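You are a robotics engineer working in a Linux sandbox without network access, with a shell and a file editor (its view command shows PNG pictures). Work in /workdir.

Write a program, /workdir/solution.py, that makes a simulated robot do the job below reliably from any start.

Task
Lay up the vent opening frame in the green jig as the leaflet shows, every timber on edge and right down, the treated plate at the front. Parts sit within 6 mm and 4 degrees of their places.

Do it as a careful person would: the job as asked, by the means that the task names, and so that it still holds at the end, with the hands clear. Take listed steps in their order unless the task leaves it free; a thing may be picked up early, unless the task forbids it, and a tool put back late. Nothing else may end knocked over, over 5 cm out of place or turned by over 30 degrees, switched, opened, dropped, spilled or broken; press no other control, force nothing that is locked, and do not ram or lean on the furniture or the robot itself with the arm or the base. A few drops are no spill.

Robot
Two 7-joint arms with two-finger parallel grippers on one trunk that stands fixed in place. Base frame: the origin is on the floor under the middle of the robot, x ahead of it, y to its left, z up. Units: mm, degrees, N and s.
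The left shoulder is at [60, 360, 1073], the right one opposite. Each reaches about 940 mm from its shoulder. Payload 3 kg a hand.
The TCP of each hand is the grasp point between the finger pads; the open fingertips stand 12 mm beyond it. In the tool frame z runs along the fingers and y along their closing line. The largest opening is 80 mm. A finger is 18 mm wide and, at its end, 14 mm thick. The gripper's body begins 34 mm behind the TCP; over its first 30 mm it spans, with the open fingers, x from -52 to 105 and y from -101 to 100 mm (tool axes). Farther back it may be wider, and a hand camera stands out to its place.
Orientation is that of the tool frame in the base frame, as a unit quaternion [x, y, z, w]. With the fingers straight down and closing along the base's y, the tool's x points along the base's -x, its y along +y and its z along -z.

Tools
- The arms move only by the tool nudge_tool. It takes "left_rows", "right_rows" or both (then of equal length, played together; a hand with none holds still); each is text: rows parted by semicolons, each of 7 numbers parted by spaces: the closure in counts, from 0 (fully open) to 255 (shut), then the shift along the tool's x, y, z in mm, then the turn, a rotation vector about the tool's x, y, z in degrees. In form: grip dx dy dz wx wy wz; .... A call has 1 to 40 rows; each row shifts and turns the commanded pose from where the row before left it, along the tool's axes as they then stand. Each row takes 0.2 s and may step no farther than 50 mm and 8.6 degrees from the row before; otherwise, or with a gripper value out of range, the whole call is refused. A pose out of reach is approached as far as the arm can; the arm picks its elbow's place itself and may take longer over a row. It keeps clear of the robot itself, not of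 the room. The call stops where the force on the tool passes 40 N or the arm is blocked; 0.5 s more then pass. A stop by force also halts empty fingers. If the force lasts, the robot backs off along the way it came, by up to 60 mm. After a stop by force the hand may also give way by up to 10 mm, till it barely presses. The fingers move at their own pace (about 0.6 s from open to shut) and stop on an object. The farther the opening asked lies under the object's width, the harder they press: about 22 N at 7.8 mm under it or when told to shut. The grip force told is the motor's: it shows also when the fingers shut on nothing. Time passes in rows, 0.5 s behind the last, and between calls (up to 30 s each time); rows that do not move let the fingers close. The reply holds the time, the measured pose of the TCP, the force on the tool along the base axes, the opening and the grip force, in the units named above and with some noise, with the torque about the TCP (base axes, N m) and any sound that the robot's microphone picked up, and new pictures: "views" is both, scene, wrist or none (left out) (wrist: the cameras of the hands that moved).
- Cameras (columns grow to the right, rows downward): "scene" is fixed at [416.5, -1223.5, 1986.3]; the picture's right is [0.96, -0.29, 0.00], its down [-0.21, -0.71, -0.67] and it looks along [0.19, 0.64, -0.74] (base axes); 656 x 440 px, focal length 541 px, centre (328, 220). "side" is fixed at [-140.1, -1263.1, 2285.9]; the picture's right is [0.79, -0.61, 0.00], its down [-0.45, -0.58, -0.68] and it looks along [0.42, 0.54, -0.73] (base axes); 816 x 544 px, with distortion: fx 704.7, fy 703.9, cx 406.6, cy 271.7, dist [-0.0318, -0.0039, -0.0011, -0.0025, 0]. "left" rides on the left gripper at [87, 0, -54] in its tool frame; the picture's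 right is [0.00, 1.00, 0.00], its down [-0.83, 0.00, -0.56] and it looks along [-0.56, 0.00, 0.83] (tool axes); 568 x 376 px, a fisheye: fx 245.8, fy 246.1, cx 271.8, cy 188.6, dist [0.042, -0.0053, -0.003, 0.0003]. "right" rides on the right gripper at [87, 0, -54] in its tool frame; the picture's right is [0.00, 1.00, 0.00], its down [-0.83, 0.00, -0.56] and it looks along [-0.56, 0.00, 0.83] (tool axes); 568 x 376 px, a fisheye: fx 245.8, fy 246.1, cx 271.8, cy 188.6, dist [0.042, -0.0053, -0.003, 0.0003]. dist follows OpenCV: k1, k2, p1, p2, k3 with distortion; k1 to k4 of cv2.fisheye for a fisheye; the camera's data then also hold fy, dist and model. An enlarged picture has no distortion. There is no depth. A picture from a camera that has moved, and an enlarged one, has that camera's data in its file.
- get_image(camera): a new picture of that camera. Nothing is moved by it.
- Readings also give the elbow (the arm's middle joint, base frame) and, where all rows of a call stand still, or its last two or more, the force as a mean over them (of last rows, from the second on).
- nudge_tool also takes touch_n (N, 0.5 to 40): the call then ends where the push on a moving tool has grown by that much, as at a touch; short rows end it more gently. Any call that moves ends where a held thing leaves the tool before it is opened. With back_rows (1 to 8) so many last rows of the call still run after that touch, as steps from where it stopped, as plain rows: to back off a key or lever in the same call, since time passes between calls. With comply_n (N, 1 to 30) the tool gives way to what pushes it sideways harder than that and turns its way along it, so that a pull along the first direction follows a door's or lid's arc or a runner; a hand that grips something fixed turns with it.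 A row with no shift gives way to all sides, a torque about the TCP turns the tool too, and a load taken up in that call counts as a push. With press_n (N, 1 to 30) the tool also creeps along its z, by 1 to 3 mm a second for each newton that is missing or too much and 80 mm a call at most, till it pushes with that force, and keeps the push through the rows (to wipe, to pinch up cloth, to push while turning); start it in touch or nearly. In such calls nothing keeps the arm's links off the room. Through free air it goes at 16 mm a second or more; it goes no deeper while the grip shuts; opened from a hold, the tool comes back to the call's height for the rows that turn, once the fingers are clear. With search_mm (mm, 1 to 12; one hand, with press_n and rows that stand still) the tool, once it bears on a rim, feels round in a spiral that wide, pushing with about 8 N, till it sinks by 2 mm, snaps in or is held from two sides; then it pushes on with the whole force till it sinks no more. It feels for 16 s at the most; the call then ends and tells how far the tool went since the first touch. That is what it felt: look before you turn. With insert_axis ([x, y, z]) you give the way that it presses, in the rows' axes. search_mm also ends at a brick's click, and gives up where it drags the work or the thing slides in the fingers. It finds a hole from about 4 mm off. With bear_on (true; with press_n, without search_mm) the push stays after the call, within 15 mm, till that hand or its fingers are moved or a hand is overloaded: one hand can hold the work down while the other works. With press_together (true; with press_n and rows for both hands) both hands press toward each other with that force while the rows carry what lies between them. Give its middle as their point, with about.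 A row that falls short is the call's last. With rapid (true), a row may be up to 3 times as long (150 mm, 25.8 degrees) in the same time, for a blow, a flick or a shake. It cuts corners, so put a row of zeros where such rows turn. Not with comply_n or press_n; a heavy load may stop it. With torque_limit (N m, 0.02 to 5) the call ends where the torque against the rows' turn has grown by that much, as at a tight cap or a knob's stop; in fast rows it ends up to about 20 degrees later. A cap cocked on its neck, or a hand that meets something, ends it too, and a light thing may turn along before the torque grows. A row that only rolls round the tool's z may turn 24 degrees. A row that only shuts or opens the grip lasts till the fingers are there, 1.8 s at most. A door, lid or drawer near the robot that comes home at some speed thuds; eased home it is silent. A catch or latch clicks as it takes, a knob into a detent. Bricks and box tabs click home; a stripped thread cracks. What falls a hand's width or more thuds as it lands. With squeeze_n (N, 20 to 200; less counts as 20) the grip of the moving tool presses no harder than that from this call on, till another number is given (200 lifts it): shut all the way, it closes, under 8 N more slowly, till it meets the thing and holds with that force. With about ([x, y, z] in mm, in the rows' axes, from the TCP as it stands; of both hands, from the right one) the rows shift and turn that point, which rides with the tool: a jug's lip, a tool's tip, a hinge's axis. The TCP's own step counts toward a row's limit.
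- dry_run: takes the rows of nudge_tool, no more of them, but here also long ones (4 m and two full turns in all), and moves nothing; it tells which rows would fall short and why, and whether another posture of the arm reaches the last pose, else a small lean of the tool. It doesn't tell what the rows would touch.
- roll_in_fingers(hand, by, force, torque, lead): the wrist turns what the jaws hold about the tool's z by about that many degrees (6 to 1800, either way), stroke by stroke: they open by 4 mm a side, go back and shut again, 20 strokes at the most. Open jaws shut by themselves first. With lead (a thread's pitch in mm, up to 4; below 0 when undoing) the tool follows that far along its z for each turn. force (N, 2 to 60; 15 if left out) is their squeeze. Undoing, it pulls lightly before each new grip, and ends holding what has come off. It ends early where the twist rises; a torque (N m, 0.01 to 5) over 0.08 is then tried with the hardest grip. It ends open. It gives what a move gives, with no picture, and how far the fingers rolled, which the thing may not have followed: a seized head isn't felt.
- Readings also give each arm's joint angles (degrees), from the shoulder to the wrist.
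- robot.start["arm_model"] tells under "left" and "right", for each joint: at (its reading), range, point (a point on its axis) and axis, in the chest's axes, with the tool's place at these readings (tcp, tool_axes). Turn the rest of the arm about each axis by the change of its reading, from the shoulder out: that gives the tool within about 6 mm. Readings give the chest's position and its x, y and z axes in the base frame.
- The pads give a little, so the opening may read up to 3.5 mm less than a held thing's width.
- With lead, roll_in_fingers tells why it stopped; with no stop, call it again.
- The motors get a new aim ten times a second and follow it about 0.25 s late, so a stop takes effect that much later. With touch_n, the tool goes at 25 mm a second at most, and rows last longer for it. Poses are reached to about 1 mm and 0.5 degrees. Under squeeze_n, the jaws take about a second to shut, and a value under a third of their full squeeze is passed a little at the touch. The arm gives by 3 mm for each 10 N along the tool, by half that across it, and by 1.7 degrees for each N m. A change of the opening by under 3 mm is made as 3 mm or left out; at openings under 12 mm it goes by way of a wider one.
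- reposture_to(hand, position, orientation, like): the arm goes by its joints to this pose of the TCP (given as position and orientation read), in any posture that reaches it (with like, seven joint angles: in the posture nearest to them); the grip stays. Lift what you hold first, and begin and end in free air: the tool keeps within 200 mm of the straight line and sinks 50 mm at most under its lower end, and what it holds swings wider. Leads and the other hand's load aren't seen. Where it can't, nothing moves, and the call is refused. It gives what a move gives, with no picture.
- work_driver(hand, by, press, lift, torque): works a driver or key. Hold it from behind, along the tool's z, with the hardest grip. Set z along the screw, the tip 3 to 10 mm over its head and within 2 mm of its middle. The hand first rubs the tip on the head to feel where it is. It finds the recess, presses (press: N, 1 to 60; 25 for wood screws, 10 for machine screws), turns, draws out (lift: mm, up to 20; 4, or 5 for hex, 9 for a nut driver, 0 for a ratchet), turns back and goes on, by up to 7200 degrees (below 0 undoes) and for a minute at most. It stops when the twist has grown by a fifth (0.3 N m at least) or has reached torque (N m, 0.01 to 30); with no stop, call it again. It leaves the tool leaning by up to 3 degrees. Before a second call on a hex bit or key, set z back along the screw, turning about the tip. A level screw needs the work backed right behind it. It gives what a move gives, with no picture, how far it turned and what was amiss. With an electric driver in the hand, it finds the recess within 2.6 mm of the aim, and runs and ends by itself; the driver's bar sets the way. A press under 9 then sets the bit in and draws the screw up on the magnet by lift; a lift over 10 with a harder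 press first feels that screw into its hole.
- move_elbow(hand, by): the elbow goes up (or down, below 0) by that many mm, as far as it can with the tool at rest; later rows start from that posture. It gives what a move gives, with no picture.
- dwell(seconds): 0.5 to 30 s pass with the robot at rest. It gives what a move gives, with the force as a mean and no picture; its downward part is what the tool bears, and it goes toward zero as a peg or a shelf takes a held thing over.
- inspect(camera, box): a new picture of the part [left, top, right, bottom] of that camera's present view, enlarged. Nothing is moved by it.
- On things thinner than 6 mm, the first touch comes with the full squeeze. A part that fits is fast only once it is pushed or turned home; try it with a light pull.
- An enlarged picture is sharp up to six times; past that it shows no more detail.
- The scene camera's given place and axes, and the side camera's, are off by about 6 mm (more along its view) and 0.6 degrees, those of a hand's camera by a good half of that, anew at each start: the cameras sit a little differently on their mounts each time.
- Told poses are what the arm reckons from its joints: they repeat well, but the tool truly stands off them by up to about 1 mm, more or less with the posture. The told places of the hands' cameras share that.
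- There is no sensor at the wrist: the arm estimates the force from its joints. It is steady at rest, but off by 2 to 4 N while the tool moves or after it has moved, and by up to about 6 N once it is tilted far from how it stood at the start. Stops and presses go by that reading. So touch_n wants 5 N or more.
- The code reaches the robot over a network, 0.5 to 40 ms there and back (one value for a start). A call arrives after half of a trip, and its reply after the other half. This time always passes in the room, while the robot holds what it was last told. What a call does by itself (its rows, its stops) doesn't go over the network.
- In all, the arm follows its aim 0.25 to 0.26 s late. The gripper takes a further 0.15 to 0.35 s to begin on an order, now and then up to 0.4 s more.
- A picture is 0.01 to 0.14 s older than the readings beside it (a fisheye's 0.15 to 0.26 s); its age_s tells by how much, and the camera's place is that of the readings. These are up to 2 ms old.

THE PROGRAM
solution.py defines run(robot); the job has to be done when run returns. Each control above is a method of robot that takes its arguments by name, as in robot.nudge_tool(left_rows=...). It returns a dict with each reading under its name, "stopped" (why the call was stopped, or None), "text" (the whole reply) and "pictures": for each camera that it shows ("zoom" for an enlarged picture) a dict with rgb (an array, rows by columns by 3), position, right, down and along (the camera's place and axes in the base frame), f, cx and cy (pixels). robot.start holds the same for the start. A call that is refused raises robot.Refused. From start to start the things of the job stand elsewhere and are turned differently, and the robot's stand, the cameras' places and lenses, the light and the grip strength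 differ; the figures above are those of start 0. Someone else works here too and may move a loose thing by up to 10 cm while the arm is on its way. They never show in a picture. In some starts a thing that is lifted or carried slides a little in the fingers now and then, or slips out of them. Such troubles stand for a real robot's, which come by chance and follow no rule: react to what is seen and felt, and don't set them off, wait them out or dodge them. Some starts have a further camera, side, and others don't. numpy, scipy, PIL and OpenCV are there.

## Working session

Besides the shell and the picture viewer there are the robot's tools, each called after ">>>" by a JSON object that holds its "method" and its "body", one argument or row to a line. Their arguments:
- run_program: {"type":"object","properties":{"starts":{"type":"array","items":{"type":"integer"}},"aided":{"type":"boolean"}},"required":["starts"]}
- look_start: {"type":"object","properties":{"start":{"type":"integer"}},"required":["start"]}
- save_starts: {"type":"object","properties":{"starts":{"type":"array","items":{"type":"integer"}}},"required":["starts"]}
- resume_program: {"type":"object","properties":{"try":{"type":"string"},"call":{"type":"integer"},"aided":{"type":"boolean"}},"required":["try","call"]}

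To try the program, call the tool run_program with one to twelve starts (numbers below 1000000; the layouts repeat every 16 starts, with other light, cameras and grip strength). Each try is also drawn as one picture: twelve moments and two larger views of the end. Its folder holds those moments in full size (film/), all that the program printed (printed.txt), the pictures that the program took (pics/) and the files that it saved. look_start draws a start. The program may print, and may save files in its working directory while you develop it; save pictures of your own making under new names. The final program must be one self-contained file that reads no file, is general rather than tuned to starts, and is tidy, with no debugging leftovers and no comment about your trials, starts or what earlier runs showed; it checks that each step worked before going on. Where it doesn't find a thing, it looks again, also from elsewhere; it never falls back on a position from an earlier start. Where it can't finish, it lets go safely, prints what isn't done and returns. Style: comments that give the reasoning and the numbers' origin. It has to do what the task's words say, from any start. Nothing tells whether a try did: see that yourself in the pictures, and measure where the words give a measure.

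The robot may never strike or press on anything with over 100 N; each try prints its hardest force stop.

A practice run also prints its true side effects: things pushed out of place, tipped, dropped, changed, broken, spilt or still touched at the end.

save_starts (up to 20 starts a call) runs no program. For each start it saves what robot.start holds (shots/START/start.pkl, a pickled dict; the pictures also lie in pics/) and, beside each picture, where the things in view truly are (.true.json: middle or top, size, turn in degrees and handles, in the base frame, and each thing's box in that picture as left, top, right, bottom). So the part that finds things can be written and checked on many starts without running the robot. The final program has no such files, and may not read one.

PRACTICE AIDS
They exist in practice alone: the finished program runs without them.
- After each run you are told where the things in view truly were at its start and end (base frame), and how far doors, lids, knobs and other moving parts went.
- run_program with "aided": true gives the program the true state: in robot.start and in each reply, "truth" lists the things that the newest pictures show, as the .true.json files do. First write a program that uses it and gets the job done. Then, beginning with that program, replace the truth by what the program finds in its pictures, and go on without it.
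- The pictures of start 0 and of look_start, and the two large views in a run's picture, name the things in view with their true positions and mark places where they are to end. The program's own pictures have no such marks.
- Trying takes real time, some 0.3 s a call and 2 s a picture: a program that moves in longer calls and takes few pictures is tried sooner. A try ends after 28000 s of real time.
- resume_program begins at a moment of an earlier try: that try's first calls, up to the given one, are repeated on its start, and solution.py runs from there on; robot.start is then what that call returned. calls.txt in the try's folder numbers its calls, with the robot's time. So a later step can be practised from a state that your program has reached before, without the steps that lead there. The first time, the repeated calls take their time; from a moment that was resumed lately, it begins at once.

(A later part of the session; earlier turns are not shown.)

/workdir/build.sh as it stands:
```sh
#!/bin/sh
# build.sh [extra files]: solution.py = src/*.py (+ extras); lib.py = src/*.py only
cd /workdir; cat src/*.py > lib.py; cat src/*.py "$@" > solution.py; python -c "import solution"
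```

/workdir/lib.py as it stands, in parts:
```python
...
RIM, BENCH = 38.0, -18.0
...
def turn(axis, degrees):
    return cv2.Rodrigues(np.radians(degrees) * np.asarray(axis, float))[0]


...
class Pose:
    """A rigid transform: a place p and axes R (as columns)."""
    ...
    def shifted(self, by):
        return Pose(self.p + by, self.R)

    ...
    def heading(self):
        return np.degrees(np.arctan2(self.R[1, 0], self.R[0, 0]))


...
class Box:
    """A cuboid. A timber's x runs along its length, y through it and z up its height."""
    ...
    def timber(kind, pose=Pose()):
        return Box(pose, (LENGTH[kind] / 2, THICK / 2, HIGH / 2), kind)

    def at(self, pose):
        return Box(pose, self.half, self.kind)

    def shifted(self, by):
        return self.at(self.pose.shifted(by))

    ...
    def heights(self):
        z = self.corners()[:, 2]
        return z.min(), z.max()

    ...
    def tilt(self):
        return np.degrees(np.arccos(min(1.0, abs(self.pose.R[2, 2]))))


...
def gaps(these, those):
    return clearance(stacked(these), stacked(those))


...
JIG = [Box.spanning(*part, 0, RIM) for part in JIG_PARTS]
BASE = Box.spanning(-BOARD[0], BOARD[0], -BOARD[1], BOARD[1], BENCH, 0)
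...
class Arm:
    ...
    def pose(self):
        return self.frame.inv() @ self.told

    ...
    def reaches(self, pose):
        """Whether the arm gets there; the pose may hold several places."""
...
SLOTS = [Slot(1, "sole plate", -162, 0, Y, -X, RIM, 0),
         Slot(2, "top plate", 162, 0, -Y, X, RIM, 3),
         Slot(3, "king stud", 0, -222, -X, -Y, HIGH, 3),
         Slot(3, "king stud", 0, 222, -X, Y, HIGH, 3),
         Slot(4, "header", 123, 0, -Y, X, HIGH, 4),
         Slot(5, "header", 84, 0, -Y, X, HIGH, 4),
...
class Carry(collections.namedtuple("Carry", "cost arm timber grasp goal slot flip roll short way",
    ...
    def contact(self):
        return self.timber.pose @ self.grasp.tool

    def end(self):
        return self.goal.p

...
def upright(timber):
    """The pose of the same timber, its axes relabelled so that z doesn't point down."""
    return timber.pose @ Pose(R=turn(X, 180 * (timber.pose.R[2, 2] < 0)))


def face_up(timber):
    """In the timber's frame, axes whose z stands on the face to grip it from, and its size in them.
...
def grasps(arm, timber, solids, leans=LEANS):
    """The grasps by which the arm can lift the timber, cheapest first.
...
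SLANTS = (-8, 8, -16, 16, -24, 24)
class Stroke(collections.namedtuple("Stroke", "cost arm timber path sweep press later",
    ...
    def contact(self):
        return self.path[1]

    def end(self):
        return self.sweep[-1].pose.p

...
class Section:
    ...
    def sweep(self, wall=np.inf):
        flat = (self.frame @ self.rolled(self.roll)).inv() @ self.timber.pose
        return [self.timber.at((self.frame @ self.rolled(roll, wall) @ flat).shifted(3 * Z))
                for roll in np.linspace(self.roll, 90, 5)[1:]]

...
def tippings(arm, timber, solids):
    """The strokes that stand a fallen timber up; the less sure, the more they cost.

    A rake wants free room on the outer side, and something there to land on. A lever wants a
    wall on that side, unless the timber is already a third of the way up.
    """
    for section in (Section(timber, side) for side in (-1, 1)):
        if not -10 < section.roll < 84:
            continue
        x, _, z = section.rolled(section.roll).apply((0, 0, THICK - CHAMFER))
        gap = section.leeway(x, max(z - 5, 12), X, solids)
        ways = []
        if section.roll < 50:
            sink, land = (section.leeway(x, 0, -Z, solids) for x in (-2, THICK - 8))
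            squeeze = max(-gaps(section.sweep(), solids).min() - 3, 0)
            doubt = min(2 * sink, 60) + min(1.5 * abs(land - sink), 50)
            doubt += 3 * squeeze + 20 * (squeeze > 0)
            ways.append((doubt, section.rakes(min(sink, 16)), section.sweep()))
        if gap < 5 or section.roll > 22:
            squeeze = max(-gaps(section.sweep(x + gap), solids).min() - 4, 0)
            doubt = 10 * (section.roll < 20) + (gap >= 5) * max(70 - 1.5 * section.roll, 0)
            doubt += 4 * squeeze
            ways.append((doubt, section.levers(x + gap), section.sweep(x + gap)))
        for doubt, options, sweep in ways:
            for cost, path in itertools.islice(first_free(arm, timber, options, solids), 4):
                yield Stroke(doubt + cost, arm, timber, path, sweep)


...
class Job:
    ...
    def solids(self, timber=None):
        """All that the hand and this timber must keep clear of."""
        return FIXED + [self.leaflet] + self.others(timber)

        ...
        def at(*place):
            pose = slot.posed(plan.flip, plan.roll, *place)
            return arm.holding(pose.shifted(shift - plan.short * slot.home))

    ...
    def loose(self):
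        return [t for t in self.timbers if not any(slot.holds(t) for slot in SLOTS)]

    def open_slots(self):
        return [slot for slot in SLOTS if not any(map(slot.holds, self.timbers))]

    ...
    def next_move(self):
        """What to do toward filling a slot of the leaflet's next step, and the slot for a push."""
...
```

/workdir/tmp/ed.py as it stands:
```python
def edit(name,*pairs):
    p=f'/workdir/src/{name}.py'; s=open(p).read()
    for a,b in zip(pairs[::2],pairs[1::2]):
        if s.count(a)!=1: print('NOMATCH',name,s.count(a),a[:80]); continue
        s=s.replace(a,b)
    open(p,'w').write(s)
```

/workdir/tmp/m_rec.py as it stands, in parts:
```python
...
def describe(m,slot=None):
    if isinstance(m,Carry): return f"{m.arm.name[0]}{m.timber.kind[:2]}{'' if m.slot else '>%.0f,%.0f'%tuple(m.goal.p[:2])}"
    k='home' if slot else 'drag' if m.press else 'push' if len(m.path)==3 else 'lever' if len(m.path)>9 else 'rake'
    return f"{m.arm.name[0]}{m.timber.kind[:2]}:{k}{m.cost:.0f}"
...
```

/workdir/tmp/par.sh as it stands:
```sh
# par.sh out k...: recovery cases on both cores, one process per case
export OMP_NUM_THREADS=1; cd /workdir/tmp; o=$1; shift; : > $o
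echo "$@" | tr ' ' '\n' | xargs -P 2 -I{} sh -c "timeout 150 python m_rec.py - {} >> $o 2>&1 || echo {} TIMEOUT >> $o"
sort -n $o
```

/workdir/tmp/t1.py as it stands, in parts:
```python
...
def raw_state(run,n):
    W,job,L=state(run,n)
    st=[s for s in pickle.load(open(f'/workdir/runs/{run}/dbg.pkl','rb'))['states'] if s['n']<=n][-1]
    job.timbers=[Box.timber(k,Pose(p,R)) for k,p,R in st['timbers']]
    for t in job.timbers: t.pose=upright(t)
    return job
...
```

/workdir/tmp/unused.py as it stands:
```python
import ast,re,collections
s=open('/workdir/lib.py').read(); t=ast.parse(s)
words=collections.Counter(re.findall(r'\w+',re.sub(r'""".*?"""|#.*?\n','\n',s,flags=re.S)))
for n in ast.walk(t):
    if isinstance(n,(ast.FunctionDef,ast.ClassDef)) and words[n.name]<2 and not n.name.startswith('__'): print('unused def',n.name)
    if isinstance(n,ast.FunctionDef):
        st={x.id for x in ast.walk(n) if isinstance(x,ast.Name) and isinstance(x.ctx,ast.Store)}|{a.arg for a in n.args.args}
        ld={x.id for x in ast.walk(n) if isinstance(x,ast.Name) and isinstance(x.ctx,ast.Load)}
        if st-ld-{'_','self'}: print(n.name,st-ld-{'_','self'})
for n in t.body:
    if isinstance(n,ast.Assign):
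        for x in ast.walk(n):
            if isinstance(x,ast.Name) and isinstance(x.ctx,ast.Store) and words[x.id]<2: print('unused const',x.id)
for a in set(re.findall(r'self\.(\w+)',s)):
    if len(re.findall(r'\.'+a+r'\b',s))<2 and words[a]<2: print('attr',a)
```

```bash
cd /workdir/tmp && cat > kin.py <<'E'
# planner only: a fallen timber late in the job.  kin.py KIND from to
import sys; A=sys.argv[1:]; sys.argv=sys.argv[:1]
from t1 import *
base=raw_state('055_start310',9999)
def case(kind,k):
    rng=np.random.default_rng(k); job=base; job.made=[]
    n={'cripple':rng.integers(8,11),'jack stud':rng.integers(6,8),'sill':11,'header':rng.integers(4,6)}[kind]
    T=[s.box.at(s.box.pose) for s in SLOTS[:n]]
    homes={'sill':[(-20,-590)],'cripple':[(-95,-325),(-215,-335),(140,335)],'jack stud':[(-120,600),(140,590)],'header':[(0,490),(30,-490)]}
    rest=[s.kind for s in SLOTS[n+1:]]
    for kd in rest:
        x,y=homes[kd].pop(rng.integers(len(homes[kd]))); T.append(Box.timber(kd,Pose((x+rng.uniform(-20,20),y+rng.uniform(-10,10),26.5),turn(Z,rng.uniform(-10,10)))))
    while True:
        side=rng.choice([-1,1]); how=rng.choice(['flat','end'],p=[0.8,0.2]) if kind=='cripple' else 'flat'
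        R=turn(Z,rng.uniform(0,360))@(turn(X,90) if how=='flat' else turn(Y,90))
        t=Box.timber(kind,Pose((rng.uniform(-200,220),side*rng.uniform(300,480 if kind=='cripple' else 620),0),R)); t.pose=t.pose.shifted(Z*(BENCH-t.heights()[0]))
        if gaps([t],T+JIG+[BASE,job.leaflet]).min()>1: break
    job.timbers=T+[t]; log=[f'{k} n{n} {how} {t.pose.p[:2].round()} h{(t.pose@face_up(t)[0]).heading()%180:.0f}']; t0=time.time()
    for i in range(22):
        if not job.open_slots() or not any(x.tilt()>6 for x in job.timbers): return 'OK ',log,time.time()-t0
        for x in job.timbers: x.pose=upright(x)
        for job.patience in (50,95,200):
            mv,slot=job.next_move()
            if mv: break
        else: return 'BAD',log,time.time()-t0
        job.made.append((mv.timber.at(mv.timber.pose),mv.contact(),mv.end()))
        if mv.timber is t or not(slot or getattr(mv,'slot',None)): log.append(describe(mv,slot)+('!' if job.patience>50 else ''))
        if slot: mv.timber.pose=slot.box.pose
        elif isinstance(mv,Stroke):
            e=mv.sweep[-1]; mv.timber.pose=e.pose.shifted(Z*(BENCH-e.heights()[0]))
        else: mv.timber.pose=mv.slot.box.pose.shifted(-mv.short*mv.slot.home) if mv.slot else mv.goal
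    return 'BAD',log,time.time()-t0
if __name__=='__main__':
    for k in range(int(A[1]),int(A[2]),int(A[3]) if len(A)>3 else 1):
        r,log,t=case(A[0],k); print(r,f'{t:.0f}s',' | '.join(log),flush=True)
E
cat > kin.sh <<'E'
# kin.sh name KIND n
export OMP_NUM_THREADS=1
python kin.py "$2" 0 $3 2 > k_$1.0 2>&1 & python kin.py "$2" 1 $3 2 > k_$1.1 2>&1; wait
cat k_$1.0 k_$1.1 | sort -k3 -n > k_$1.txt; rm k_$1.0 k_$1.1
awk '{n[$1]++; t+=$2} END{print "ok",n["OK"],"bad",n["BAD"],"time",t}' k_$1.txt
E
time sh kin.sh base cripple 80; grep -v ^OK k_base.txt | cut -c1-150
```

```text
ok 68 bad 12 time 411
BAD 6s 10 n10 flat [ 154. -377.] h158
BAD 1s 20 n10 flat [ 214. -425.] h126
BAD 7s 22 n10 flat [   0. -359.] h108
BAD 1s 29 n10 flat [ 213. -455.] h132
BAD 16s 37 n8 flat [  97. -335.] h137 | rcr:drag8 | lcr>-86,322
BAD 10s 41 n9 flat [ 162. -361.] h174 | lcr>-86,322
BAD 2s 43 n9 flat [ 175. -350.] h74
BAD 8s 47 n8 flat [  57. -378.] h26
BAD 13s 49 n8 flat [ 192. -402.] h169 | lcr>-86,322
BAD 2s 51 n9 flat [ 216. -338.] h55
BAD 14s 54 n8 flat [ 123. -369.] h152 | lcr>-86,322
BAD 16s 77 n8 flat [ 166. -476.] h40 | rcr:drag15 | rsi>-26,-578
real	3m24.744s
user	6m43.538s
sys	0m0.176s
```

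```bash
cd /workdir/tmp && python - <<'E'
from ed import edit
edit('f_plan',
'''    prices += 2 * np.maximum(35 - room, 0)
''','''    # A fallen cripple is to be taken up by a hand that leans low, and is 220 mm wide.
    prices += 2 * np.maximum((35 if timber.tilt() < 55 else 110) - room, 0)
''')
edit('f_strokes',
'''            parts, (0, 90, 180, 270), (0, -15, 15, -30, 30), SLANTS[:2]):''',
'''            parts, range(0, 360, 30), (0, -15, 15, -30, 30), SLANTS[:2]):''',
'''        options.append((20 * abs(part) + 0.5 * abs(lean), frame, points, tip))''',
'''        options.append((20 * abs(part) + 0.5 * abs(lean) + (heading % 90 > 0), frame, points, tip))''')
E
cd .. && ./build.sh && cd tmp && time sh kin.sh v1 cripple 80; grep -v ^OK k_v1.txt | cut -c1-150
```

```text
ok 78 bad 2 time 403
BAD 3s 29 n10 flat [ 213. -455.] h132
BAD 3s 51 n9 flat [ 216. -338.] h55
real	3m26.860s
user	6m39.147s
sys	0m0.196s
```

```bash
cd /workdir/tmp; grep '!' k_v1.txt | cut -c1-170 | head -8; sh kin.sh sill sill 60; grep -v ^OK k_sill.txt | cut -c1-170;  sh kin.sh jack "jack stud" 60; grep -v ^OK k_jack.txt | cut -c1-170
```

```text
ok 60 bad  time 2
ok 59 bad 1 time 69
BAD 8s 26 n6 flat [ 191. -604.] h82
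```

```bash
cd /workdir/tmp && sed -i 's/if not job.open_slots() or not any(x.tilt()>6 for x in job.timbers): return/if any(s.holds(t) for s in SLOTS): return/' kin.py && for k in sill "jack stud" header; do n=$(echo $k | cut -c1-4); timeout 280 sh kin.sh $n "$k" 50; grep -v ^OK k_$n.txt | cut -c1-200; done
```

```text
ok 49 bad 1 time 56
BAD 32s 14 n11 flat [ 161. -505.] h73 | rsi:rake2 | rsi:drag83! | rsi:drag83! | rsi:drag89! | rsi:drag86! | rsi:drag91! | rsi:drag98! | rsi:drag91! | rsi:push104! | rsi:drag104! | rsi:drag94! | rsi:dr
ok 49 bad 1 time 167
BAD 8s 26 n6 flat [ 191. -604.] h82
ok 48 bad 2 time 136
BAD 7s 16 n5 flat [ 215. -555.] h80
BAD 6s 38 n4 flat [  93. -489.] h157 | rhe:rake40 | lhe>-126,352
```

```bash
cd /workdir/tmp && python - <<'E'
from ed import edit
edit('f_strokes',
'''        for doubt, options, sweep in ways:
''','''        for doubt, options, sweep in ways:
            # It should come to stand within the 790 mm that a hand pointing down reaches.
            doubt += 0.6 * max(np.linalg.norm((sweep[-1].pose.p - arm.shoulder)[:2]) - 790, 0)
''')
E
cd .. && ./build.sh && cd tmp && for k in sill "jack stud" header; do n=$(echo $k | cut -c1-4); timeout 190 sh kin.sh $n "$k" 50; grep -v ^OK k_$n.txt | cut -c1-200; done; grep -h "s 14 " k_sill.txt; grep -h '!' k_sill.txt k_jack.txt k_head.txt | cut -c1-200
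```

```text
ok 49 bad 1 time 53
BAD 32s 14 n11 flat [ 161. -505.] h73 | rsi:rake8 | rsi:drag83! | rsi:drag83! | rsi:drag89! | rsi:drag86! | rsi:drag91! | rsi:drag98! | rsi:drag91! | rsi:push104! | rsi:drag104! | rsi:drag94! | rsi:dr
ok 49 bad 1 time 155
BAD 7s 26 n6 flat [ 191. -604.] h82
ok 48 bad 2 time 154
BAD 6s 16 n5 flat [ 215. -555.] h80
BAD 7s 38 n4 flat [  93. -489.] h157 | rhe:rake47 | lhe>-126,352
BAD 32s 14 n11 flat [ 161. -505.] h73 | rsi:rake8 | rsi:drag83! | rsi:drag83! | rsi:drag89! | rsi:drag86! | rsi:drag91! | rsi:drag98! | rsi:drag91! | rsi:push104! | rsi:drag104! | rsi:drag94! | rsi:drag94! | rsi:drag104! | rsi:drag110! | rsi:drag94! | rsi:drag101! | rsi:drag100! | rsi:drag99! | rsi:drag103! | rsi:push109! | rsi:drag122! | rsi:drag104!
BAD 32s 14 n11 flat [ 161. -505.] h73 | rsi:rake8 | rsi:drag83! | rsi:drag83! | rsi:drag89! | rsi:drag86! | rsi:drag91! | rsi:drag98! | rsi:drag91! | rsi:push104! | rsi:drag104! | rsi:drag94! | rsi:dr
OK  10s 10 n7 flat [ 207. -466.] h110 | rja:drag117! | rsi>-186,-563 | rja:drag15 | rja:rake14 | rja
OK  8s 7 n5 flat [ 211. -489.] h137 | rhe:drag106! | rsi>-46,-593 | rhe:drag15 | rhe:rake41 | rhe
OK  14s 35 n5 flat [ 206. -607.] h94 | rsi>-66,-593! | rhe:drag32! | rhe:drag25 | rhe:rake42 | rhe>34,-488 | rhe
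OK  8s 42 n5 flat [ 207. -549.] h96 | rsi>-86,-593! | rhe:drag32! | rhe:drag25 | rhe:rake51! | rhe>34,-473 | rhe
```

```bash
cd /workdir/tmp && cat > t2.py <<'E'
import sys; a=sys.argv[1:]
import kin
from kin import *
job=kin.base; nm=job.next_move; cnt=[0]
def next_move():
    mv=nm()
    if mv[0]:
        t=mv[0].timber; cnt[0]+=1
        print(job.patience,describe(*mv),t.pose.p.round(),round(t.pose.heading()),round(t.tilt()),'->',mv[0].end().round(),[len(grasps(arm,t,job.solids(t))) for arm in job.arms],round(np.linalg.norm((t.pose.p-job.arms[0].shoulder)[:2])))
        if cnt[0]>3: raise SystemExit
    return mv
job.next_move=next_move
print(case(a[0],int(a[1]))); print([(t.kind,t.pose.p.round(),round(t.pose.heading()),[len(grasps(arm,t,job.solids(t))) for arm in job.arms]) for t in job.loose()],job.area)
E
export OMP_NUM_THREADS=1; python t2.py sill 14; python t2.py header 38
```

```text
50 rsi:rake8 [ 161. -505.    1.] -107 90 -> [ 101. -487.   29.] [0, 0] 864
200 rsi:drag83 [ 101. -487.   26.] -107 0 -> [ 114. -444.   26.] [0, 0] 801
200 rsi:drag83 [ 114. -444.   26.] -107 0 -> [ 117. -434.   26.] [0, 0] 800
200 rsi:drag89 [ 117. -434.   26.] -107 0 -> [  93. -511.   26.] [0, 0] 800
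50 rhe:rake47 [  93. -489.    1.] 157 90 -> [ 119. -430.   29.] [0, 0] 795
50 lhe>-126,352 [  9. 493.  26.] 9 0 -> [-126.  352.   26.] [0, 209] 964
50 rhe [-126.  352.   26.] 0 0 -> [ 90.   2. 175.] [149, 199] 769
50 rhe:home12 [96.  0. 44.] -90 0 -> [126.   0.  44.] [134, 0] 776
```

```bash
cd /workdir/tmp && python - <<'E'
from ed import edit
edit('f_strokes',
'''            # It should come to stand within the 790 mm that a hand pointing down reaches.
            doubt += 0.6 * max(np.linalg.norm((sweep[-1].pose.p - arm.shoulder)[:2]) - 790, 0)
''','''            # It should come to stand well within the 800 mm that a hand pointing down reaches.
            doubt += 50 * (np.linalg.norm((sweep[-1].pose.p - arm.shoulder)[:2]) > 785)
''')
E
cd .. && ./build.sh && cd tmp && sed -i 's/cnt\[0\]>3/cnt[0]>8/' t2.py; export OMP_NUM_THREADS=1; python t2.py sill 14 | cut -c1-200; python t2.py header 38 | cut -c1-600
```

```text
50 rsi:drag15 [ 161. -505.    1.] -107 90 -> [ 142. -499.    1.] [0, 0] 864
50 rsi:rake3 [ 142. -499.    1.] -107 90 -> [  81. -481.   29.] [0, 0] 844
50 rsi [  81. -481.   26.] -107 0 -> [-48.   1. 174.] [209, 0] 781
('OK ', ['14 n11 flat [ 161. -505.] h73', 'rsi:drag15', 'rsi:rake3', 'rsi'], 1.214491844177246)
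[] [[-186. -593.]
 [ 214.  558.]]
50 lhe>-126,352 [  9. 493.  26.] 9 0 -> [-126.  352.   26.] [0, 209] 964
50 rhe [-126.  352.   26.] 0 0 -> [ 90.   2. 175.] [149, 199] 769
50 rhe:home12 [96.  0. 44.] -90 0 -> [126.   0.  44.] [134, 0] 776
50 rcr>-86,-518 [ -86. -322.   26.] -2 0 -> [ -86. -518.   26.] [208, 0] 576
50 rhe:drag0 [  93. -489.    1.] 157 90 -> [  75. -481.    1.] [0, 0] 795
50 rhe:rake4 [  75. -481.    1.] 157 90 -> [ 100. -422.   29.] [0, 0] 775
50 rhe [ 100. -422.   26.] 157 0 -> [ 80.   2. 174.] [125, 0] 781
('OK ', ['38 n4 flat [  93. -489.] h157', 'lhe>-126,352', 'rcr>-86,-518', 'rhe:drag0', 'rhe:rake4', 'rhe'], 7.828869581222534)
[('jack stud', array([-107.,  600.,   26.]), -1, [0, 486]), ('jack stud', array([139., 583.,  26.]), -9, [0, 206]), ('cripple', array([ -86., -518.,   26.]), 0, [325, 0]), ('cripple', array([-219., -337.,   26.]), -6, [307, 0]), ('cripple', array([153., 335.,  26.]), 2, [0, 26]), ('sill', array([ -15., -596.,   26.]), -7, [73, 0])] [[-186. -593.]
 [ 214.  558.]]
```

```bash
cd /workdir/tmp; cat batch.sh; head -3 b_c8.txt | cut -c1-200; wc -l b_c8.txt; sed -n 1,60p m_rec.py
```

```text
# batch.sh name k...: as par.sh, on a snapshot of lib.py, in the background
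n=$1; shift; mkdir -p /workdir/tmp/snap_$n; cp /workdir/lib.py /workdir/tmp/snap_$n/; export LIBDIR=/workdir/tmp/snap_$n OMP_NUM_THREADS=1
cd /workdir/tmp; : > b_$n.txt
echo "$@" | tr ' ' '\n' | xargs -P ${NP:-2} -I{} sh -c "nice timeout 300 python m_rec.py - {} >> b_$n.txt 2>&1 || echo {} TIMEOUT >> b_$n.txt"
echo done >> b_$n.txt
0 ok 7s cri cripple tilted jig | rcr rcr:home14  
2 ok 0s cri cripple up jig |   
3 ok 3s jac edge pitched jig high | rja  
283 b_c8.txt
# recovery from saved slip states in the mock
from mock import *
from m_cls import cls
import traceback,os
def describe(m,slot=None):
    if isinstance(m,Carry): return f"{m.arm.name[0]}{m.timber.kind[:2]}{'' if m.slot else '>%.0f,%.0f'%tuple(m.goal.p[:2])}"
    k='home' if slot else 'drag' if m.press else 'push' if len(m.path)==3 else 'lever' if len(m.path)>9 else 'rake'
    return f"{m.arm.name[0]}{m.timber.kind[:2]}:{k}{m.cost:.0f}"
def recover(x,seed=0,film=None,limit=14,plan_only=False):
    T0,L=layout(x['s']); W=World(unpack(x['T']),L,np.random.default_rng(seed)); job=attach(W)
    m=np.array([t.pose.p[:2] for t in T0]); job.area=np.array([m.min(0)+(20,0),np.maximum(m.max(0),(214,0))]); out=[]
    if plan_only: return W,job
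    nm=job.next_move
    def next_move():
        mv=nm()
        if not mv[0]: return mv
        out.append(describe(*mv))
        if os.environ.get("V"): print(out[-1],job.patience,round(time.process_time()),end=" | ",flush=True)
        if film is not None: film.append(picture(W.truth(),L,mv[0].timber.pose.p[:2]*(0.5,1),span=650,size=300,label=f"{x.get('k','')} {out[-1]}",extra=hand_boxes(mv[0].contact(),0 if isinstance(mv[0],Stroke) else 50)[:2]))
        return mv
    job.next_move=next_move
    had=sum(any(t.kind==sl.kind and sl.holds(t) for t in unpack(x['before'])) for sl in SLOTS); ok=False
    for i in range(limit):
        T=W.truth()
        if min(t.pose.p[2] for t in T)<-100: out.append('FLOOR'); break
        loose=[t for t in T if not any(sl.holds(t) for sl in SLOTS)]
        if sum(correct(W))>had and all(t.tilt()<2 and t.pose.p[2]<30 for t in loose) or not job.open_slots(): ok=sum(correct(W))>had or all(correct(W)); break
        if sum(correct(W))>had+1 and all(t.tilt()<2 and t.pose.p[2]<30 for t in loose): ok=True; break
        try: job.advance()
        except Mishap as e:
            out.append('!'+str(e).split()[-1]); job.withdraw()
            try: job.find_missing(e.place)
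            except Stuck as e: out.append('LOST'); break
        except Stuck as e: out.append('STUCK '+str(e)); break
        except Exception: out.append(traceback.format_exc()[-400:]); break
    if film is not None: film.append(picture(W.truth(),L,unpack(x['T'])[x['who']].pose.p[:2]*(0.5,1),span=650,size=300,label='end'))
    return ok,out,W
def load(names=('slips0','slips1','slips2','slips3')):
    import os
    S=[x for n in names if os.path.exists(n+'.pkl') for x in pickle.load(open(n+'.pkl','rb'))]
    for k,x in enumerate(S): x['k']=k
    return S
if __name__=='__main__':
    S=load(); film=[] if sys.argv[1]=='film' else None
    for k in map(int,sys.argv[2:]):
        x=S[k]; t0=time.time(); ok,out,W=recover(x,k,film,limit=22); t=unpack(x['T'])[x['who']]
        print(k,'ok' if ok else 'FAIL',f'{time.time()-t0:.0f}s',t.kind[:3],cls(t),'|',' '.join(out),W.events or '','LEAF' if W.leaf else '',flush=True)
    if film: tiles(film[:20],cols=5)
```

```bash
cd /workdir/tmp && timeout 570 sh kin.sh v2 cripple 140; grep -v ^OK k_v2.txt | cut -c1-170
```

```text
ok 137 bad 3 time 986
BAD 3s 29 n10 flat [ 213. -455.] h132
BAD 3s 51 n9 flat [ 216. -338.] h55
BAD 6s 119 n9 flat [ 219. -431.] h100 | lcr>-86,322
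```

```bash
cd /workdir/tmp && awk '$2=="ok"{o++} $2!="ok"{print $1,$2} END{print o}' b_c8.txt | tr '\n' ' '; K=$(awk '$1 ~ /^[0-9]+$/{print $1}' b_c8.txt | sort -n | tr '\n' ' '); sh batch.sh d1 $K; awk '$2=="ok"{o++} $2!="ok"{print $1,$2} END{print o}' b_d1.txt | tr '\n' ' '
```

```text
17 FAIL 46 TIMEOUT 66 FAIL 103 FAIL 141 FAIL 190 TIMEOUT 225 FAIL 242 TIMEOUT 294 FAIL 305 FAIL 331 TIMEOUT 356 TIMEOUT 376 FAIL 386 FAIL done  268 
Still running in the background as job /tmp/bash_jobs.1000/a00183bffcd1 (pid 14728).
```

```bash
cd /workdir; cat /tmp/bash_jobs.1000/a00183bffcd1/rc 2>/dev/null; wc -l tmp/b_d1.txt; tail -3 tmp/b_d1.txt; awk '$2=="ok"{o++} $2!="ok"{print $1,$2} END{print o}' tmp/b_d1.txt; ps aux | grep -c python
```

```text
249 tmp/b_d1.txt
352 ok 0s cri cripple up jig |   
353 ok 1s kin lean level jig low | rki:lever5  
355 ok 4s sil steep pitched jig high | rsi  
17 FAIL
66 FAIL
92 FAIL
225 FAIL
323 FAIL
244
9
```

```bash
cd /workdir; for i in $(seq 1 55); do if tail -1 tmp/b_d1.txt | grep -q '^done'; then break; fi; sleep 10; done; wc -l tmp/b_d1.txt; awk '$2=="ok"{o++} $2!="ok"{print} END{print o}' tmp/b_d1.txt; awk 'length>100' solution.py; python tmp/unused.py; cat tmp/x.py
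```

```text
283 tmp/b_d1.txt
17 FAIL 21s kin flat pitched bench low | lki rki:drag0 rki:drag34 rki:drag29 rki:drag17 rki:drag19 rki:drag0 rki:drag40 rki:drag45 rki:drag31 FLOOR  
66 FAIL 66s top lean level jig low | rto:drag83 rto:drag8 rto:drag101 rto:drag67 rto:drag163 rto:drag128 rto:drag224 rto:drag257 STUCK no top plate can be got to its place  
92 FAIL 298s top flat level jig high | rto:drag0 rto:rake11 rto:rake25 rto:rake88 rto:drag0 rto:rake86 rto:rake121 rto:rake158 rto:rake182 rto:drag44 rto:rake194 rto:drag32 rto:lever20 rto rki lki rhe rhe:home12 lhe>-143,350 rhe lja lja>-103,350 ['force stop', 'force stop', 'force stop', 'force stop', 'force stop', 'force stop', 'force stop', 'force stop'] 
225 FAIL 48s sol flat level jig high | lso:drag0 lso:drag26 lso:rake38 lso:drag16 lso:rake45 lso:rake35 lso:drag8 lso:rake47 lso:rake46 lso:drag8 lso:drag35 lso:rake48 lso:drag16 lso:drag28 lhe>-183,517 !lifted STUCK no sole plate can be got to its place ['force stop', 'force stop'] 
323 FAIL 89s top flat pitched jig low | rto:rake83 rto:rake111 rto:drag0 rto:drag8 rto:drag32 rto:rake24 rhe:drag0 rhe>-123,-505 rto:drag15 rto:rake3 rto:drag16 rto:drag15 rto:drag15 rto:drag45 rto:rake11 rto:drag8 rto:rake11 rto:rake29 rto:rake24 rto lki rhe>-163,-580 ['force stop', 'force stop'] 
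386 FAIL 71s top flat pitched jig low | rto:drag82 rto:drag8 rto:drag99 rto:drag138 rto:drag165 rto:drag204 rto:drag225 rto:drag176 rto:drag280 STUCK no top plate can be got to its place  
done
276
unused def run
_S.update(drops=4,moves=0,span=(0.5,1.0),chance={'':0.0,'header':0.15,'jack stud':0.3,'cripple':0.3,'sill':0.7}); MOVES=55
```

```bash
cd /workdir; cat tmp/dbg.py | head -120; ./build.sh tmp/dbg.py tmp/x.py; wc -l solution.py
```

```text
# ======== development wrapper (not part of the solution)
import pickle as _pk, time as _tm, sys as _sys, traceback as _tb
np.set_printoptions(suppress=True, linewidth=220, precision=1)
_K={'treated sole plate':'sole plate','top plate':'top plate','king stud':'king stud','header piece':'header','jack stud':'jack stud','cripple block':'cripple','rough sill':'sill'}
_S={'truth':[],'clock':0,'n':0,'views':[],'short':[],'job':None,'states':[]}
def log(*a,short=False):
    t=' '.join(str(x) for x in a)
    with open('log.txt','a') as f: f.write(f"{_S['n']:4d} {_S['clock']:5.0f} {t}\n")
    if short: _S['short'].append(f"[{_S['n']}] {t}")
class _Proxy:
    def __init__(s,r): s._r=r; s.start=r.start; s.Refused=r.Refused; _S['truth']=r.start.get('truth',[])
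    def __getattr__(s,name):
        def call(**k):
            _S['n']+=1
            r=getattr(s._r,name)(**k)
            if r.get('truth'): _S['truth']=r['truth']
            _S['clock']=r.get('clock',_S['clock']); _S['reply']=r
            for h in('left','right'):
                j=r.get(h+'_joint angles')
                if j is not None and (h+'_rows' in k or k.get('hand')==h):
                    w=max(abs(j[0]),abs(j[2]),abs(j[4]))
                    if abs(w-_S.get(h,0))>20 and max(w,_S.get(h,0))>70 or name=='reposture_to': log('   joints',name[:5],h,np.round(j),np.round(r[h+'_position']))
                    if abs(w-_S.get(h,0))>20: _S[h]=w
            if r.get('stopped'): log('   stop:',r['stopped'][:110], np.array(r.get('left_wrist_force' if 'left_rows' in k else 'right_wrist_force')))
            if 'out of reach' in r.get('text',''): log('   SHORT',[l for l in r['text'].split('\n') if 'out of reach' in l][0][-90:],short=True)
            snd=[l for l in r.get('text','').split('\n') if 'thud' in l or 'sound' in l.lower()]
            if snd: log('   sound:',snd[0][:100])
            return r
        return call
def _true(t):
    c=[x for x in _S['truth'] if _K.get(x['name'])==t.kind]
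    if not c: return ''
    x=min(c,key=lambda x:np.linalg.norm(np.array(x['centre'])-(710,-150,818)-t.pose.p))
    d=t.pose.p-(np.array(x['centre'])-(710,-150,818))
    return f"err {d} yaw {(t.pose.heading()-x['yaw']+90)%180-90:.1f} truetilt {x['tilt']}"
def _show(t): return f"{t.kind} {t.pose.p} h{t.pose.heading():.1f} t{t.tilt():.1f} {_true(t)}"
def _wrap(owner,name,before=None,after=None):
    f=getattr(owner,name) if not isinstance(owner,dict) else owner[name]
    def g(*a,**k):
        if before: before(*a,**k)
        r=f(*a,**k)
        if after: after(r,*a,**k)
        return r
    if isinstance(owner,dict): owner[name]=g
    else: setattr(owner,name,g)
def _view(r,self,picture,tcp,opening,frame=Pose(),error=np.zeros(6)):
    st=[f.name for f in _tb.extract_stack() if f.name not in('g','<listcomp>','<genexpr>')]
    _S['views'].append(dict(n=_S['n'],meta={k:v for k,v in picture.items() if k!='rgb'},tcp=np.array(tcp),opening=opening,frame=(frame.p,frame.R),error=np.array(error),stack=st[-7:-1],truth=_S['truth']))
_wrap(View,'__init__',after=_view)
def _state(job):
    _S['states'].append(dict(n=_S['n'],timbers=[(t.kind,t.pose.p,t.pose.R) for t in job.timbers],truth=_S['truth'],arms={a.name:(a.frame.p,a.frame.R,a.error,a.aim.p,a.aim.R,a.opening) for a in job.arms},leaflet=job.leaflet and (job.leaflet.pose.p,job.leaflet.pose.R,job.leaflet.half),area=job.area,parked=[a.name for a in job.parked]))
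_wrap(Job,'__init__',after=lambda r,j,*a:_S.update(job=j))
_wrap(Job,'advance',before=_state)
_wrap(Job,'calibrate',after=lambda r,j,a:log('cal',a.name,a.frame.p,round(a.frame.heading(),2),a.error))
_wrap(Job,'survey',after=lambda r,j,a:[log('  seen',_show(t)) for t in j.timbers if t.pose.p[1]*a.side>0])
_wrap(globals(),'find_leaflet',after=lambda r,*a:log('leaflet',(r.pose@Pose((-30,0,0))).apply([(0,210,-148),(0,-210,-148)])[:,:2].round().tolist()))
def _pick(j,p):
    g=p.grasp.tool; M=g.R if g.R[1,1]>0 else turn(Z,180)@g.R
    log(f"PICK {p.arm.name} {_show(p.timber)} d{44.5-g.p[2]:.0f} L{turn_of(DOWN@M)[1]:.0f} u{g.p[0]:.0f} o{p.grasp.opening:.0f} r{p.roll} -> {'slot' if p.slot else 'bench'} {p.goal.p}")
_wrap(Job,'pick',before=_pick)
def _kind(m): return 'drag' if m.press else 'push' if len(m.path)==3 else 'lever' if len(m.path)>9 else 'rake'
_wrap(Job,'stroke',before=lambda j,m:log(f"STROKE {m.arm.name} {_kind(m)} cost {m.cost:.0f} {_show(m.timber)} from {m.path[1].p} to {m.path[-1].p}"))
_wrap(Job,'push_home',before=lambda j,m,s:log(f"HOME {m.arm.name} {_show(m.timber)}"))
# forced drops: the fingers open at a chance moment of a carry
def _carry(j,p):
    _S['drop']=None
    if _S['drops']>0 and _S['rng'].random()<_S['chance'].get(p.timber.kind,_S['chance']['']):
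        a,b=p.timber.pose.p,p.goal.p; _S['drop']=(p.arm,np.linalg.norm((a-b)[:2])*_S['rng'].uniform(*_S.get('span',(0.02,0.8))),b); _S['drops']-=1
_wrap(Job,'carry',before=_carry,after=lambda *a:_S.update(drop=None))
_play=Arm.play
def _dropping(arm,rows,**k):
    d=_S.get('drop')
    if d and d[0] is arm and arm.held:
        aim=arm.aim
        for i,row in enumerate(rows):
            aim=aim.nudged(row)
            if np.linalg.norm(((arm.frame.inv()@aim@arm.held.pose).p-d[2])[:2])<d[1]:
                _S['drop']=None; text=arm.words(rows[:i+4])[arm.name+'_rows'].split('; ')[-40:]
                if i+4>40: _play(arm,rows[:i-36]); text=arm.words(rows[i-36:i+4])[arm.name+'_rows'].split('; '); rows=rows[i-36:]; i=36
                c=round(255*(1-min(arm.width+12,80)/80))
                text=[t if n<max(i-2,0) else str(c)+t[3:] for n,t in enumerate(text)]
                arm.read(arm.robot.nudge_tool(**{arm.name+'_rows':'; '.join(text)})); arm.aim=Pose(arm.told.p,arm.told.R)
                place,arm.held=arm.carried().pose.p,None
                raise Mishap('FORCED drop',place)
    return _play(arm,rows,**k)
Arm.play=_dropping
# a timber that is believed to be elsewhere stands for one that has been moved
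def _moved(j,p):
    if _S['moves']>0 and _S['rng'].random()<0.2 and p.timber.tilt()<1 and p.timber.pose.p[2]<30:
        for _ in range(50):
            by=np.append(_S['rng'].uniform(-1,1,2),0)*_S['rng'].choice([20,70]); t=p.timber.shifted(by)
            if gaps([t],JIG+j.others(p.timber)).min()>3: log('FAKE move',by,short=True); p.timber.pose=t.pose; _S['moves']-=1; return
_wrap(Job,'pick',before=_moved)
_S.update(drops=0,moves=0,chance={'':0.35})
_wrap(Arm,'take',after=lambda r,a,t:log('  took',a.width,_S['reply'].get(a.name+'_finger_force'),_show(a.carried())))
_wrap(globals(),'in_fingers',after=lambda r,h,v,*a:log(f"  hold slide {(h.pose.p-r[0].pose.p)@h.pose.R[:,2]:.1f} swing {turn_of(r[0].pose.R@h.pose.R.T)[1]:.1f} score {r[1]:.2f}"))
_wrap(Arm,'feel',after=lambda r,a,*p,**k:log('  feel',r,'tcp',a.pose.p,'F',a.force,_show(a.carried()) if a.held else ''))
def _refine(r,t,v,b=(),spans=None,free=None,most=16):
    who=_sys._getframe(2).f_code.co_name
    if who=='measure': log('  exam',_show(r[0]),f'clarity {r[1]:.2f}')
    if who=='refit' and (len(v)<5 or r[1]<0.3): log('  fit',len(v),_show(r[0]),f'clarity {r[1]:.2f}')
_wrap(globals(),'refine',after=_refine)
_wrap(Job,'rescan',before=lambda j,p:(_state(j),log('RESCAN',p,j.missing())),after=lambda r,j,p:([log('  loose',_show(t)) for t in j.loose() if not t.level() or t.tilt()>1 or t.pose.p[2]>28 or not any(k==t.kind and np.linalg.norm(p-t.pose.p)<3 for k,p,R in _S['states'][-1]['timbers'])],log('  missing',j.missing())))
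_wrap(Mishap,'__init__',before=lambda m,why,place:log('MISHAP',why,np.round(place),short=True))
_wrap(Stuck,'__init__',before=lambda m,*a:log('STUCK',*a,short=True))
_run=run
def run(robot):
    t0=_tm.time(); _S['rng']=np.random.default_rng(int(abs(robot.start['left_position'][0])*100)+_S.get('seed',0))
    try: _run(_Proxy(robot))
    except Exception: log('CRASH',_tb.format_exc()[-900:],short=True)
    _state(_S['job'])
    _pk.dump({k:_S[k] for k in('views','states')},open('dbg.pkl','wb'))
    log('END',f"{_tm.time()-t0:.0f}s real, {len(_S['views'])} views, open {len(_S['job'].open_slots())}",short=True)
    print('\n'.join(_S['short'][-8:]))
2311 solution.py
```

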